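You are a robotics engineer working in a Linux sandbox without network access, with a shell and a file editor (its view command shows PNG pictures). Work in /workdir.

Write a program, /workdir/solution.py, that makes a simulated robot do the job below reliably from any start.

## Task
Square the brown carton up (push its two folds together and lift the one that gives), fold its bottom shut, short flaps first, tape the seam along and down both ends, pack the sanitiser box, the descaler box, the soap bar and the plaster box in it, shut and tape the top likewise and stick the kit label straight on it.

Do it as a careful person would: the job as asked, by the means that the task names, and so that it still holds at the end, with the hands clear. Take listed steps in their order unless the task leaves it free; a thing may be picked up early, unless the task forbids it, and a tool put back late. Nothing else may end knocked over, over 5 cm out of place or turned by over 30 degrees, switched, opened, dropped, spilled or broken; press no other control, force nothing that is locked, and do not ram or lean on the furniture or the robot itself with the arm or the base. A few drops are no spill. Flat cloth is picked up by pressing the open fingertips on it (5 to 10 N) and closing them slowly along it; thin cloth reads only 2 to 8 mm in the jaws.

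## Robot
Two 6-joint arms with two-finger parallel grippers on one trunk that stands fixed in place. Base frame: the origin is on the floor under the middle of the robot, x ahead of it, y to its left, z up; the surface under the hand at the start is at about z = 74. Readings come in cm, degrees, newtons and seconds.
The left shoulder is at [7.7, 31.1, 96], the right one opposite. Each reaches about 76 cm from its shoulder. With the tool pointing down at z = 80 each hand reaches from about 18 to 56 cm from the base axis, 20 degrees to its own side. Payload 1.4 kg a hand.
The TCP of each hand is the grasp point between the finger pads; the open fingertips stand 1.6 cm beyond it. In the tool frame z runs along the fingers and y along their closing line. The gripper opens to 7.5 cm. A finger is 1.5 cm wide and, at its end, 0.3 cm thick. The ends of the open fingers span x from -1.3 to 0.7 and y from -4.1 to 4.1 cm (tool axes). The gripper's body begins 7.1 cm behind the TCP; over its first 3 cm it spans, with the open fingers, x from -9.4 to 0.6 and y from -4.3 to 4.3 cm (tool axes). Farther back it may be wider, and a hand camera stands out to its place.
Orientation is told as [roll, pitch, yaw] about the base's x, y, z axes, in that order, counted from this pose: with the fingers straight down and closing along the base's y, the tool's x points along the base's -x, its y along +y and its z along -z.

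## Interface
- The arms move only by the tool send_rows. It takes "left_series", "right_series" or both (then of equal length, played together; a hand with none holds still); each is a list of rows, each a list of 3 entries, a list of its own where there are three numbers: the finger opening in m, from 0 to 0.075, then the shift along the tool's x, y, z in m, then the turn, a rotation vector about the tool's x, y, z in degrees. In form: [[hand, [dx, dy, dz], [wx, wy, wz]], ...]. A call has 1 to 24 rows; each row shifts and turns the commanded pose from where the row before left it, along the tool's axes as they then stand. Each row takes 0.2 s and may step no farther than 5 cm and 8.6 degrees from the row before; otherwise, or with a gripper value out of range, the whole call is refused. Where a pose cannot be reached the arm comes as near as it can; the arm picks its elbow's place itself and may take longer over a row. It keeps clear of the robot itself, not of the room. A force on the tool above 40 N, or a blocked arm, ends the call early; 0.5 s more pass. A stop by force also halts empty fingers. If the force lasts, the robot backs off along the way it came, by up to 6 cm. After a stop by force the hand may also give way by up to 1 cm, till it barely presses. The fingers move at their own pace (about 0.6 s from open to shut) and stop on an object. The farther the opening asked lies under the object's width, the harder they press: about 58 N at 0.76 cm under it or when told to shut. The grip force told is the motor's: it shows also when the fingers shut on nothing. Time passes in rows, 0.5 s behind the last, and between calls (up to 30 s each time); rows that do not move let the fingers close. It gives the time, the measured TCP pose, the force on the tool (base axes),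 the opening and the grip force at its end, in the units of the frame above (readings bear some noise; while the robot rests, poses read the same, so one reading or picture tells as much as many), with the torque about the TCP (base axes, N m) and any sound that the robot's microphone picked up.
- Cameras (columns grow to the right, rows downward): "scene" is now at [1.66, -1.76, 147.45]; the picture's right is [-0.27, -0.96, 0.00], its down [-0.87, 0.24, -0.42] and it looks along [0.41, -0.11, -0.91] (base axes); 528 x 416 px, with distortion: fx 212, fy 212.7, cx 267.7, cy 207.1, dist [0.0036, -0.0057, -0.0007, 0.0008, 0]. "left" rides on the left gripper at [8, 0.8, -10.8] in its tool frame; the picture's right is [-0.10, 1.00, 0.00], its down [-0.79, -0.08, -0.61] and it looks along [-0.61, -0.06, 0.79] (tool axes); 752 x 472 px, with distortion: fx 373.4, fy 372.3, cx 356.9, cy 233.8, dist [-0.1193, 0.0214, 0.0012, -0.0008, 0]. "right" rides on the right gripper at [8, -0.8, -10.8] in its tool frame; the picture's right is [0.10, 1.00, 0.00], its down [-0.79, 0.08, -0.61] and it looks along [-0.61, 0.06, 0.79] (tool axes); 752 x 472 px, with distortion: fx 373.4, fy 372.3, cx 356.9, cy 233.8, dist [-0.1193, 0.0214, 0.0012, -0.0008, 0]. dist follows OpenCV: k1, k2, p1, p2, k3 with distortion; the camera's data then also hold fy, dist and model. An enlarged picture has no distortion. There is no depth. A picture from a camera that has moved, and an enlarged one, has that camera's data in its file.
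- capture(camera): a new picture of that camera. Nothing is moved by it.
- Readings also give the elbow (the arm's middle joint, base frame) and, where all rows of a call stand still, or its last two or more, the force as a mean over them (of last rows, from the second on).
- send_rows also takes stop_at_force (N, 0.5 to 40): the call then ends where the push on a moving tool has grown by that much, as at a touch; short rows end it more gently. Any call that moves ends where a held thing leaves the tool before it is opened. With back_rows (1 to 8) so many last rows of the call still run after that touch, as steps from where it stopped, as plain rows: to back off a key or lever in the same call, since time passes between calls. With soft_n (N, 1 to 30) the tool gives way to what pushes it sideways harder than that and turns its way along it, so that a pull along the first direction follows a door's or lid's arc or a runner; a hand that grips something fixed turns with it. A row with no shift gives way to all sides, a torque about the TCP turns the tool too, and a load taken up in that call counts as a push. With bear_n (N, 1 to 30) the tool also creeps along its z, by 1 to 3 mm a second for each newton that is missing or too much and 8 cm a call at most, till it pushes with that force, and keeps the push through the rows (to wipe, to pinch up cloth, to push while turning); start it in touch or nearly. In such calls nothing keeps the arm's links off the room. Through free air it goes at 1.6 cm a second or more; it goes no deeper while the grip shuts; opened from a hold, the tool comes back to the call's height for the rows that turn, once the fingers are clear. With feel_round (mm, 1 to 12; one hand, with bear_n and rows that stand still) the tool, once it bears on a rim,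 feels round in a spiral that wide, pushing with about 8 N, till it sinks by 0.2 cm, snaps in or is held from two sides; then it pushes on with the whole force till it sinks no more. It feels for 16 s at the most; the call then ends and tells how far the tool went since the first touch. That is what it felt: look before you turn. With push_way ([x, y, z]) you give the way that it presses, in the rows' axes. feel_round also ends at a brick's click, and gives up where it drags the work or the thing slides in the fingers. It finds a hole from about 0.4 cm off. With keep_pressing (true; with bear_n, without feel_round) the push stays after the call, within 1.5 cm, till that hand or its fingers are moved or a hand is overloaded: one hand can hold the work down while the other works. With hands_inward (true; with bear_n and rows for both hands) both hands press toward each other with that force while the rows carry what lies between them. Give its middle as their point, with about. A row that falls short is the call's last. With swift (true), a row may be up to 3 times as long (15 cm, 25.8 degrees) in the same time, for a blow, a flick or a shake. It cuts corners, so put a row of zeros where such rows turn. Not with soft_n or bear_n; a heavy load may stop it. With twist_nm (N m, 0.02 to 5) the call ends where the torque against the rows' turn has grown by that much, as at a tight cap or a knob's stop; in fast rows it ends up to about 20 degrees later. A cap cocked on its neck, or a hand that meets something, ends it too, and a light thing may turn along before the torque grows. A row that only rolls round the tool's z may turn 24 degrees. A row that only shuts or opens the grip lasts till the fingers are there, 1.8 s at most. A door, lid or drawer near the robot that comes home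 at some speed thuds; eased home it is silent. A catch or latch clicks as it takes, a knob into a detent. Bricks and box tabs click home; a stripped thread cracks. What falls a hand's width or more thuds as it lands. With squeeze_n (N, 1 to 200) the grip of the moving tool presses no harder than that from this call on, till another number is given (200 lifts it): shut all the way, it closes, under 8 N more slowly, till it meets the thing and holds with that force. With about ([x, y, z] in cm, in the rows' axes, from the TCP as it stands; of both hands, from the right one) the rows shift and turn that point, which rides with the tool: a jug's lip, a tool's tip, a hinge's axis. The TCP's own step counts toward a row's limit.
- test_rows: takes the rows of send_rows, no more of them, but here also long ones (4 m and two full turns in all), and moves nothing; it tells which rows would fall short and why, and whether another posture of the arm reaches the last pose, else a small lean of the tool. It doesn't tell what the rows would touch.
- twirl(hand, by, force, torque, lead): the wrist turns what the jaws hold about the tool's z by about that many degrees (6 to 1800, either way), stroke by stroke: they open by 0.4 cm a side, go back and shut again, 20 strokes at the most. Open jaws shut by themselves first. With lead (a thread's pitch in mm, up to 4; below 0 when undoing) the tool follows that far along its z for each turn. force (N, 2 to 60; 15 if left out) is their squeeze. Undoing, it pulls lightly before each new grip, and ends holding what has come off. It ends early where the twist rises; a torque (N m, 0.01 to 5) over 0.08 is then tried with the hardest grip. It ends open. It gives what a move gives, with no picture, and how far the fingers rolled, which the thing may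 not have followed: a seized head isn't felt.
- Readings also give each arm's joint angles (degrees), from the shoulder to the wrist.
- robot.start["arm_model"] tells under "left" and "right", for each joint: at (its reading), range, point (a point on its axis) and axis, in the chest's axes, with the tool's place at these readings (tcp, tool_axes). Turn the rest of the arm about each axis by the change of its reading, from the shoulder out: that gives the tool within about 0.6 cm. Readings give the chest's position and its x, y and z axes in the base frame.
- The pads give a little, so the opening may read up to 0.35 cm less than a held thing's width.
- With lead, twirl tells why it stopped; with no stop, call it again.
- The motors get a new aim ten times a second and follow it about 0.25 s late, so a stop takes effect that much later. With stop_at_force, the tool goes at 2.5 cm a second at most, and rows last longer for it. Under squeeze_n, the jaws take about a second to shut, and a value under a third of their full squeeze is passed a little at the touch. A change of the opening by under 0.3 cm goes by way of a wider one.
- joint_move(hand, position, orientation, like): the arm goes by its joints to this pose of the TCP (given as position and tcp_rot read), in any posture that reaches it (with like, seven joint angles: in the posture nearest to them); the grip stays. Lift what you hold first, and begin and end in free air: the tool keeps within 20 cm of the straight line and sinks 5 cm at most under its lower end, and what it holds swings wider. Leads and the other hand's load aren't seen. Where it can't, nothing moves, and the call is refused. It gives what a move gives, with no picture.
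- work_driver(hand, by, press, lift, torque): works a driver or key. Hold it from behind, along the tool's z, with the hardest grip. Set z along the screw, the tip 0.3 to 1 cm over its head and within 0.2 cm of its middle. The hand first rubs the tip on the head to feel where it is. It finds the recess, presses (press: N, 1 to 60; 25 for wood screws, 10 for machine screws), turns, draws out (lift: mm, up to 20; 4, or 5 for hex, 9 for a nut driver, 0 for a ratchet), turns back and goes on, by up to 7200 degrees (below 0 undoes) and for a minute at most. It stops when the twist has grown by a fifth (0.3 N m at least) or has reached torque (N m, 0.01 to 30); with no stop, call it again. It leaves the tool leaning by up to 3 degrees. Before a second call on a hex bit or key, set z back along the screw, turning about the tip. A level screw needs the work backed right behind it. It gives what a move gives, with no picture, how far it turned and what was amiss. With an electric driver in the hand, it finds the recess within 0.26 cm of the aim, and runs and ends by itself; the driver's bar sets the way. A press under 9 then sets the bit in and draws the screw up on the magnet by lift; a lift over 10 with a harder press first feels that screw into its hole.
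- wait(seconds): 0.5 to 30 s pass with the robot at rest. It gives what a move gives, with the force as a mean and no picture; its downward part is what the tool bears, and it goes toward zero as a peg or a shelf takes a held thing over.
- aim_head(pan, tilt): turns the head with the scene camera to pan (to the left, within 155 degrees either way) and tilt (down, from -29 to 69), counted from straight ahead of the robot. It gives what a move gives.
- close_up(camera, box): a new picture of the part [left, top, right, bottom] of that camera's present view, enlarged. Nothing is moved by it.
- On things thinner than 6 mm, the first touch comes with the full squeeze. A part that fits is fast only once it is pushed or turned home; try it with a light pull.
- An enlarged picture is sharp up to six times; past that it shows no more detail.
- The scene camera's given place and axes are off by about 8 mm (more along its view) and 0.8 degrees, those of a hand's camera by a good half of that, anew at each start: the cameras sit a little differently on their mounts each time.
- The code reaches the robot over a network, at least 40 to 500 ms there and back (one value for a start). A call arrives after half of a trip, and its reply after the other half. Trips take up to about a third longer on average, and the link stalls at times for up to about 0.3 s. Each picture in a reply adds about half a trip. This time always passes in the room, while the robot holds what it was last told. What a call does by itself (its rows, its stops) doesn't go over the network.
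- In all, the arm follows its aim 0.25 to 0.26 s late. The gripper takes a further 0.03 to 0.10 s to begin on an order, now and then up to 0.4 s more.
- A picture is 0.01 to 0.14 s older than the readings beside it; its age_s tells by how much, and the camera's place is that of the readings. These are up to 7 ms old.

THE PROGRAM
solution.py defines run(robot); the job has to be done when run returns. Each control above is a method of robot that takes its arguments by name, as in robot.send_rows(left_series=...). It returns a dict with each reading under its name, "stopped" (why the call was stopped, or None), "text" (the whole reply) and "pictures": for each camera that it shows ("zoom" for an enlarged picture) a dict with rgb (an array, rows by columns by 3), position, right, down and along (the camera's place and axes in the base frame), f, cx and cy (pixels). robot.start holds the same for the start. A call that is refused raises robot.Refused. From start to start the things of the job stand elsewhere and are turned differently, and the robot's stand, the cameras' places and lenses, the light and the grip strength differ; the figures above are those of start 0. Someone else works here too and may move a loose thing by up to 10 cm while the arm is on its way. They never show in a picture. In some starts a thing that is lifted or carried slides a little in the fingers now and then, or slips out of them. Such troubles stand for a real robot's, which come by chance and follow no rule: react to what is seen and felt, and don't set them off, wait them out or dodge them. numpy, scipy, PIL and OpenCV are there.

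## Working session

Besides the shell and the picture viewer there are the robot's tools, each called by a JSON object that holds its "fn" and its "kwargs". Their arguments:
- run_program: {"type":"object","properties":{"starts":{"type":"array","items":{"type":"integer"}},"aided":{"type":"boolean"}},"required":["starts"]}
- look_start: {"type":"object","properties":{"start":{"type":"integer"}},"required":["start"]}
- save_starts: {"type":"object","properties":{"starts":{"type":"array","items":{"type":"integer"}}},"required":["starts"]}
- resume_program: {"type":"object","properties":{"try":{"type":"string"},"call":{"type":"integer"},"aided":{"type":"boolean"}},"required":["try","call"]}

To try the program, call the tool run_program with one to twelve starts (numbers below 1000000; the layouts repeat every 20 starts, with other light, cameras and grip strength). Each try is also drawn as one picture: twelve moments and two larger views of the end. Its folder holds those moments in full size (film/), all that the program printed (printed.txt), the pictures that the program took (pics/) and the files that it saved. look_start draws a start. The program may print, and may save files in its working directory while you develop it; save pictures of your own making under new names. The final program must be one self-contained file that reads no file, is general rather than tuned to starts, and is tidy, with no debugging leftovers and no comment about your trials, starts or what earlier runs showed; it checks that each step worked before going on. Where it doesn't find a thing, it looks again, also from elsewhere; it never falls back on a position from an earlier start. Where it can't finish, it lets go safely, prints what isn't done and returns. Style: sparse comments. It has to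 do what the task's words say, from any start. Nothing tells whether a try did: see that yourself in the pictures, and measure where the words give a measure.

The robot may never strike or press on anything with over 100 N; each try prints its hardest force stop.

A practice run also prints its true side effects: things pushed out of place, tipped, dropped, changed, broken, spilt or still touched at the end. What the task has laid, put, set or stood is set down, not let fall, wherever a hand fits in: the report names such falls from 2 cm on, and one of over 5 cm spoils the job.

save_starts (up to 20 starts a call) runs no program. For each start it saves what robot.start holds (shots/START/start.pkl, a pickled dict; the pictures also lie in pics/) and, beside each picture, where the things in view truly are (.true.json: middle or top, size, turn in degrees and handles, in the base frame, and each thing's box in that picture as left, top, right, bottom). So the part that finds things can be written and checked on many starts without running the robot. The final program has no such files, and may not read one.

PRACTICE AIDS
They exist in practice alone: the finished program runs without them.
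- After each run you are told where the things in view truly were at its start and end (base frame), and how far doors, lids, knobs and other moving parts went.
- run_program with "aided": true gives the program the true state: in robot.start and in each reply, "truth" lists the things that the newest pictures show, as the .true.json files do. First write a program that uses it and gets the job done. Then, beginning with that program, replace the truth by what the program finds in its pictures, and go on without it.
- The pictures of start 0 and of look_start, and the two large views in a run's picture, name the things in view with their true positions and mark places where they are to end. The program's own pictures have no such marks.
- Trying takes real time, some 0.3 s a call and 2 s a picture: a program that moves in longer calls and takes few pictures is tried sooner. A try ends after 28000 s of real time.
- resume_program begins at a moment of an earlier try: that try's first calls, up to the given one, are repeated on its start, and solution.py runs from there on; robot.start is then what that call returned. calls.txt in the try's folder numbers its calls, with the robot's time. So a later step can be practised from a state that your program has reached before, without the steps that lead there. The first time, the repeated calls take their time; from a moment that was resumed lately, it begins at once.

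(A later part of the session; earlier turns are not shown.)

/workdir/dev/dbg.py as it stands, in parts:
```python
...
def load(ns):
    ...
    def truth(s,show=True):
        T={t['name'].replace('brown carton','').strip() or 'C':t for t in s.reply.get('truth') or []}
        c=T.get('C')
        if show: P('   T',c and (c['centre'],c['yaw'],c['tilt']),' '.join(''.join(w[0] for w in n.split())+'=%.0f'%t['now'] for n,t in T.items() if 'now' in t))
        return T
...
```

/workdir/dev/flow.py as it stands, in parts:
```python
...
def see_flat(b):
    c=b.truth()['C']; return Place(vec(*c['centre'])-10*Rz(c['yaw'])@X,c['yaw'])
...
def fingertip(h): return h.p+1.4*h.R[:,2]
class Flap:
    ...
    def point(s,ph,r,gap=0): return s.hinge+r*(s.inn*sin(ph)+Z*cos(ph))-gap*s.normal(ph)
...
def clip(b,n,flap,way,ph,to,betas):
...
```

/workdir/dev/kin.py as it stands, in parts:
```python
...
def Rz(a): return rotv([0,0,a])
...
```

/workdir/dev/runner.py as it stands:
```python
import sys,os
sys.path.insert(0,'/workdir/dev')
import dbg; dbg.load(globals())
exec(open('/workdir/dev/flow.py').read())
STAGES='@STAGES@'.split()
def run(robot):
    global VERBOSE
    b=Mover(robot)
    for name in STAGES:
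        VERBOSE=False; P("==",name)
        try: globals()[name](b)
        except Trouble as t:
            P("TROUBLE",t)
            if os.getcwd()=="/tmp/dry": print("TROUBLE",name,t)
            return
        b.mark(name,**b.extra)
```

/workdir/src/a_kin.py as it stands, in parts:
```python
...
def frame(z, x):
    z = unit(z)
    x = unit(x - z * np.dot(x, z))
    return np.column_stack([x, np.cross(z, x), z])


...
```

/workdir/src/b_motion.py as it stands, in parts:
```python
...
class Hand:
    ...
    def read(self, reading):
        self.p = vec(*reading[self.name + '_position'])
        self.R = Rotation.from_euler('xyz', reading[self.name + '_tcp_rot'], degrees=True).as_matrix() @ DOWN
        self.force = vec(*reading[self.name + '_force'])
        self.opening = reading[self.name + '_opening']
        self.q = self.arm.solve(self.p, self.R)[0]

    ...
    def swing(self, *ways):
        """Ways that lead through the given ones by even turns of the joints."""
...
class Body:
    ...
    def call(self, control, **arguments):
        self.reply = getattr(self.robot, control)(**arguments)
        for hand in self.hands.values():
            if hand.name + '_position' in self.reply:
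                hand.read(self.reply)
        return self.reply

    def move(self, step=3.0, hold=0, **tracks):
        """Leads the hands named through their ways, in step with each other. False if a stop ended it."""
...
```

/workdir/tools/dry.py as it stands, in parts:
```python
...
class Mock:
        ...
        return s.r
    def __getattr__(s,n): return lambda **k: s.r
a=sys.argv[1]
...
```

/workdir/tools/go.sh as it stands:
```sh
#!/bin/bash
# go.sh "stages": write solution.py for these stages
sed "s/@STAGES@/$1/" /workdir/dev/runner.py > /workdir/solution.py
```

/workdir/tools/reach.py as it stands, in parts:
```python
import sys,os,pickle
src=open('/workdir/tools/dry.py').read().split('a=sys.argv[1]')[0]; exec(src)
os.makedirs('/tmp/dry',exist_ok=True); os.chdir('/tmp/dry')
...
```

View /workdir/view/a.png

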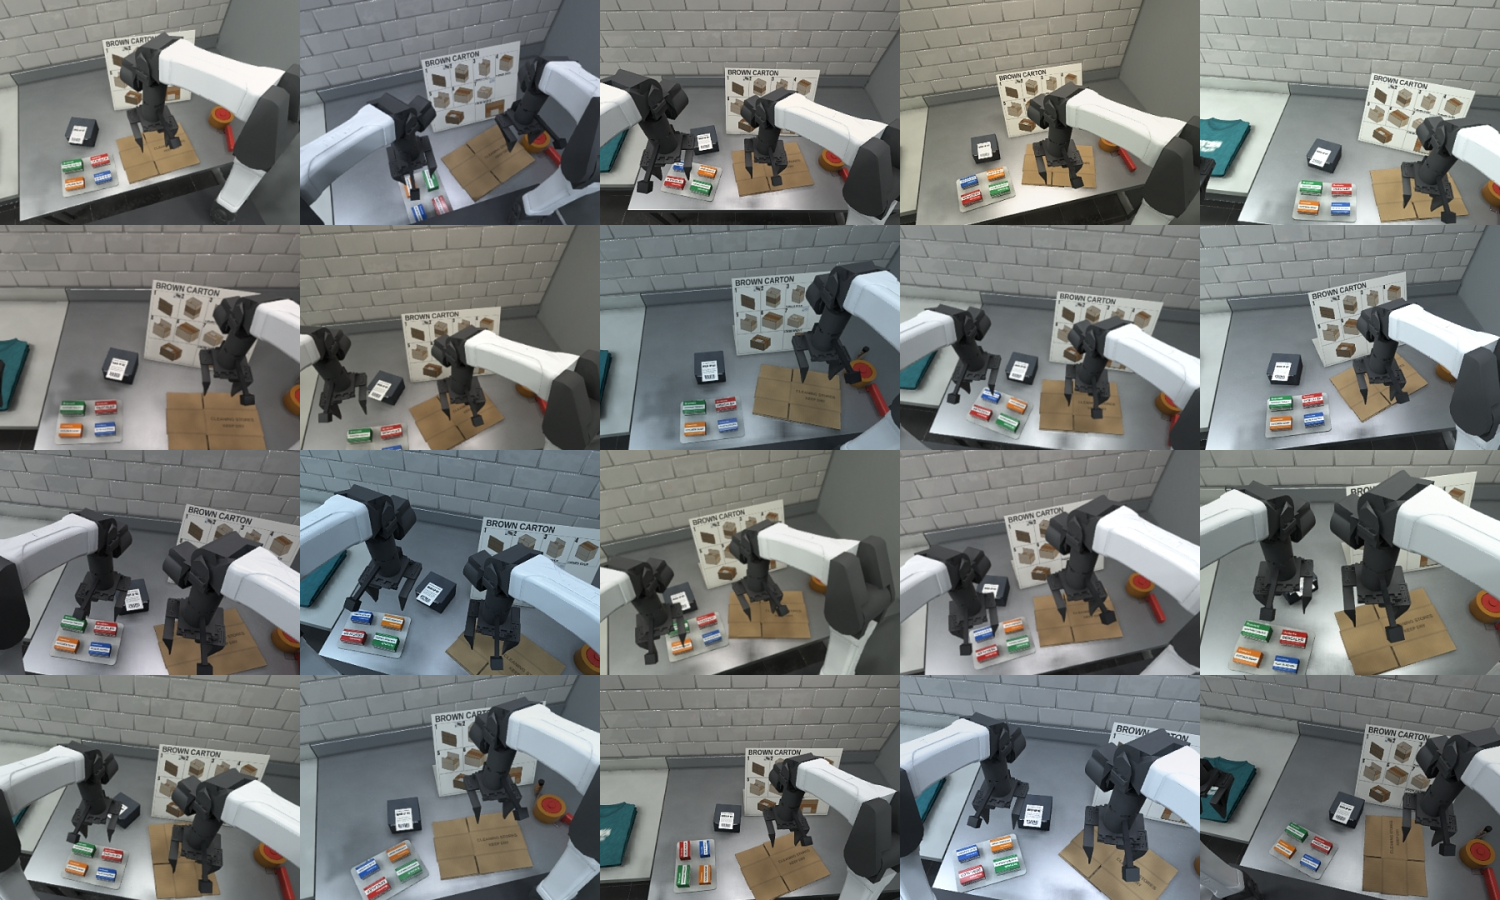

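```bash
cd /workdir; df -h . | tail -1; python3 - <<'EOF'
import json
for k in range(20):
    j=json.load(open(f'/workdir/shots/{k}/pics/000_scene.json')); l=json.load(open(f'/workdir/shots/{k}/pics/000_left.json'))
    print(k,j['f'],j['cx'],j['cy'],j['dist'][:2],j['position'],l['f'],l['dist'][:2])
EOF
cat > src/d_sight.py <<'EOF'


# ---------------------------------------------------------------- pictures

class View:
    """A picture without distortion, with its camera's pose after the correction for the mount."""

    def __init__(self, picture, mount=np.zeros(6)):
        self.picture = picture
        self.rgb = np.asarray(picture['rgb'])
        self.size = vec(*self.rgb.shape[1::-1])
        self.f, self.centre = picture['f'], vec(picture['cx'], picture['cy'])
        axes = frame(vec(*picture['along']), vec(*picture['right']))
        self.eye, self.R = picture['position'] + axes @ mount[:3], axes @ rot(mount[3:])

    def project(self, points):
        local = (np.asarray(points, float) - self.eye) @ self.R
        return self.centre + self.f * local[..., :2] / np.maximum(local[..., 2:], 1)

    def scale(self, point):
        """Pixels for each cm at this point."""
        return self.f / max(1, (point - self.eye) @ self.R[:, 2])

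    def lift(self, pixels, z):
        """The points at this height that are seen at these pixels."""
        rays = ((np.asarray(pixels, float) - self.centre) / self.f) @ self.R[:, :2].T + self.R[:, 2]
        return self.eye + rays * (z - self.eye[2]) / rays[..., 2:]

    def box(self, points):
        """The part of the picture round these points, in the picture's own shape."""
        pixels = self.project(points)
        low, high = pixels.min(axis=0), pixels.max(axis=0)
        half = min(0.5, ((high - low) / self.size).max() / 2) * self.size
        middle = np.clip((low + high) / 2, half, self.size - half)
        return np.r_[middle - half, middle + half].round().astype(int).tolist()
EOF
cat > dev/collect.py <<'EOF'
import pickle
def corners(c,h): return np.array([c+vec(*h)*vec(i,j,k) for i in (-1,1) for j in (-1,1) for k in (-1,1)])
def collect(b):
    D={'tips':[]}
    b.move(left=b.left.swing(Way(vec(22,50,103),Rz(40)@DOWN,grip=0)),right=b.right.swing(Way(vec(22,-50,103),Rz(-40)@DOWN,grip=0)),step=4)
    b.call('aim_head',pan=-12,tilt=60)
    v=View(b.call('capture',camera='scene')['pictures']['scene']); D['scene']=v.picture; T=D['truth']=b.truth(False)
    def look(c,h): return b.call('close_up',camera='scene',box=v.box(corners(vec(*c),h)))['pictures'].get('zoom')
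    D['table']=look((48,-12,74),(30,52,0))
    for k,key,h in (('flat','left wall',(21,21,0)),('board','stores board',(15,15,2)),('gun','red tape gun',(17,17,0)),('label','kit label',(10,10,0))):
        c=vec(*T[key]['centre']) if k!='flat' else see_flat(b)(17,0,0)
        D[k]=look(c,h)
    for pl,pr,k in ((40,22,86),(36,-42,86),0),((48,10,86),(42,-20,86),1),((42,-12,86),(32,-40,92),2),((34,12,84),(42,-14,92),3):
        W={}
        for n,p,s in (LEFT,pl,1),(RIGHT,pr,-1):
            d=[vec(0,-s*.6,-1),vec(.3,-s*.8,-1),vec(.6,-s*1,-1),vec(.3,-s*.3,-1)][k]
            W[n]=tip(p,frame(d,[-X,-X,vec(-1,s,0),vec(-.3,s,0)][k]))
        b.move(**{n:b.hands[n].swing(W[n]) for n in HANDS},hold=2)
        for n in HANDS:
            h=b.hands[n]; D['tips'].append((n,h.p,h.R,look(fingertip(h),(5,5,0))))
    pickle.dump(D,open('data.pkl','wb'))
EOF
sed -i "s#^STAGES=#exec(open('/workdir/dev/collect.py').read())\nSTAGES=#" dev/runner.py
cat >> tools/dry.py <<'EOF'
EOF
python3 - <<'EOF'
import re
s=open('/workdir/tools/dry.py').read()
s=s.replace("    def __getattr__","    def close_up(s,**k): return dict(s.r,pictures={'zoom':s.start['pictures']['scene']})\n    def __getattr__")
open('/workdir/tools/dry.py','w').write(s)
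EOF
sed -i "s/c=vec(\*T\[key\]\['centre'\]) if k!='flat'/c=vec(*T.get(key,T['C'])['centre']) if k!='flat'/" dev/collect.py
tools/go.sh collect; python3 tools/dry.py 2; cat /tmp/dry/log.txt
```

```text
/dev/vda        252G  2.0G   80G   3% /
0 212.0 267.7 207.1 [0.0036, -0.0057] [1.66, -1.76, 147.45] 373.4 [-0.1193, 0.0214]
1 233.8 267.7 207.1 [0.0036, -0.0057] [1.77, -2.04, 147.6] 373.4 [-0.1193, 0.0214]
2 219.3 267.7 207.1 [0.0036, -0.0057] [2.63, -0.04, 148.09] 373.4 [-0.1193, 0.0214]
3 227.8 267.7 207.1 [0.0036, -0.0057] [2.82, -1.8, 148.5] 373.4 [-0.1193, 0.0214]
4 261.0 267.7 207.1 [0.0036, -0.0057] [3.39, 0.74, 148.96] 373.4 [-0.1193, 0.0214]
5 254.3 267.7 207.1 [0.0036, -0.0057] [2.37, 0.04, 147.85] 373.4 [-0.1193, 0.0214]
6 235.2 267.7 207.1 [0.0036, -0.0057] [2.94, -1.26, 148.51] 373.4 [-0.1193, 0.0214]
7 239.9 267.7 207.1 [0.0036, -0.0057] [2.16, -0.74, 147.69] 373.4 [-0.1193, 0.0214]
8 235.5 267.7 207.1 [0.0036, -0.0057] [2.43, 1.01, 147.98] 373.4 [-0.1193, 0.0214]
9 267.4 267.7 207.1 [0.0036, -0.0057] [2.9, -1.01, 148.44] 373.4 [-0.1193, 0.0214]
10 268.5 267.7 207.1 [0.0036, -0.0057] [2.52, 1.13, 148.07] 373.4 [-0.1193, 0.0214]
11 266.1 267.7 207.1 [0.0036, -0.0057] [2.21, 1.85, 147.92] 373.4 [-0.1193, 0.0214]
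12 242.6 267.7 207.1 [0.0036, -0.0057] [2.32, -2.34, 148.16] 373.4 [-0.1193, 0.0214]
13 239.6 267.7 207.1 [0.0036, -0.0057] [2.31, -1.56, 147.95] 373.4 [-0.1193, 0.0214]
14 281.8 267.7 207.1 [0.0036, -0.0057] [2.07, -0.25, 147.58] 373.4 [-0.1193, 0.0214]
15 235.4 267.7 207.1 [0.0036, -0.0057] [2.41, 1.28, 148.0] 373.4 [-0.1193, 0.0214]
16 256.6 267.7 207.1 [0.0036, -0.0057] [1.9, -1.43, 147.57] 373.4 [-0.1193, 0.0214]
17 227.5 267.7 207.1 [0.0036, -0.0057] [2.55, -0.51, 148.02] 373.4 [-0.1193, 0.0214]
18 274.3 267.7 207.1 [0.0036, -0.0057] [2.22, 1.25, 147.81] 373.4 [-0.1193, 0.0214]
19 237.4 267.7 207.1 [0.0036, -0.0057] [1.71, 1.49, 147.43] 373.4 [-0.1193, 0.0214]
dry ok
== collect
   T ([46.9, -7.4, 74.2], -81.0, 0) lbf=0 fbf=0 lw=2 bbf=-22 bw=178 ltf=0 ftf=0 btf=0
MARK collect 0.0
```

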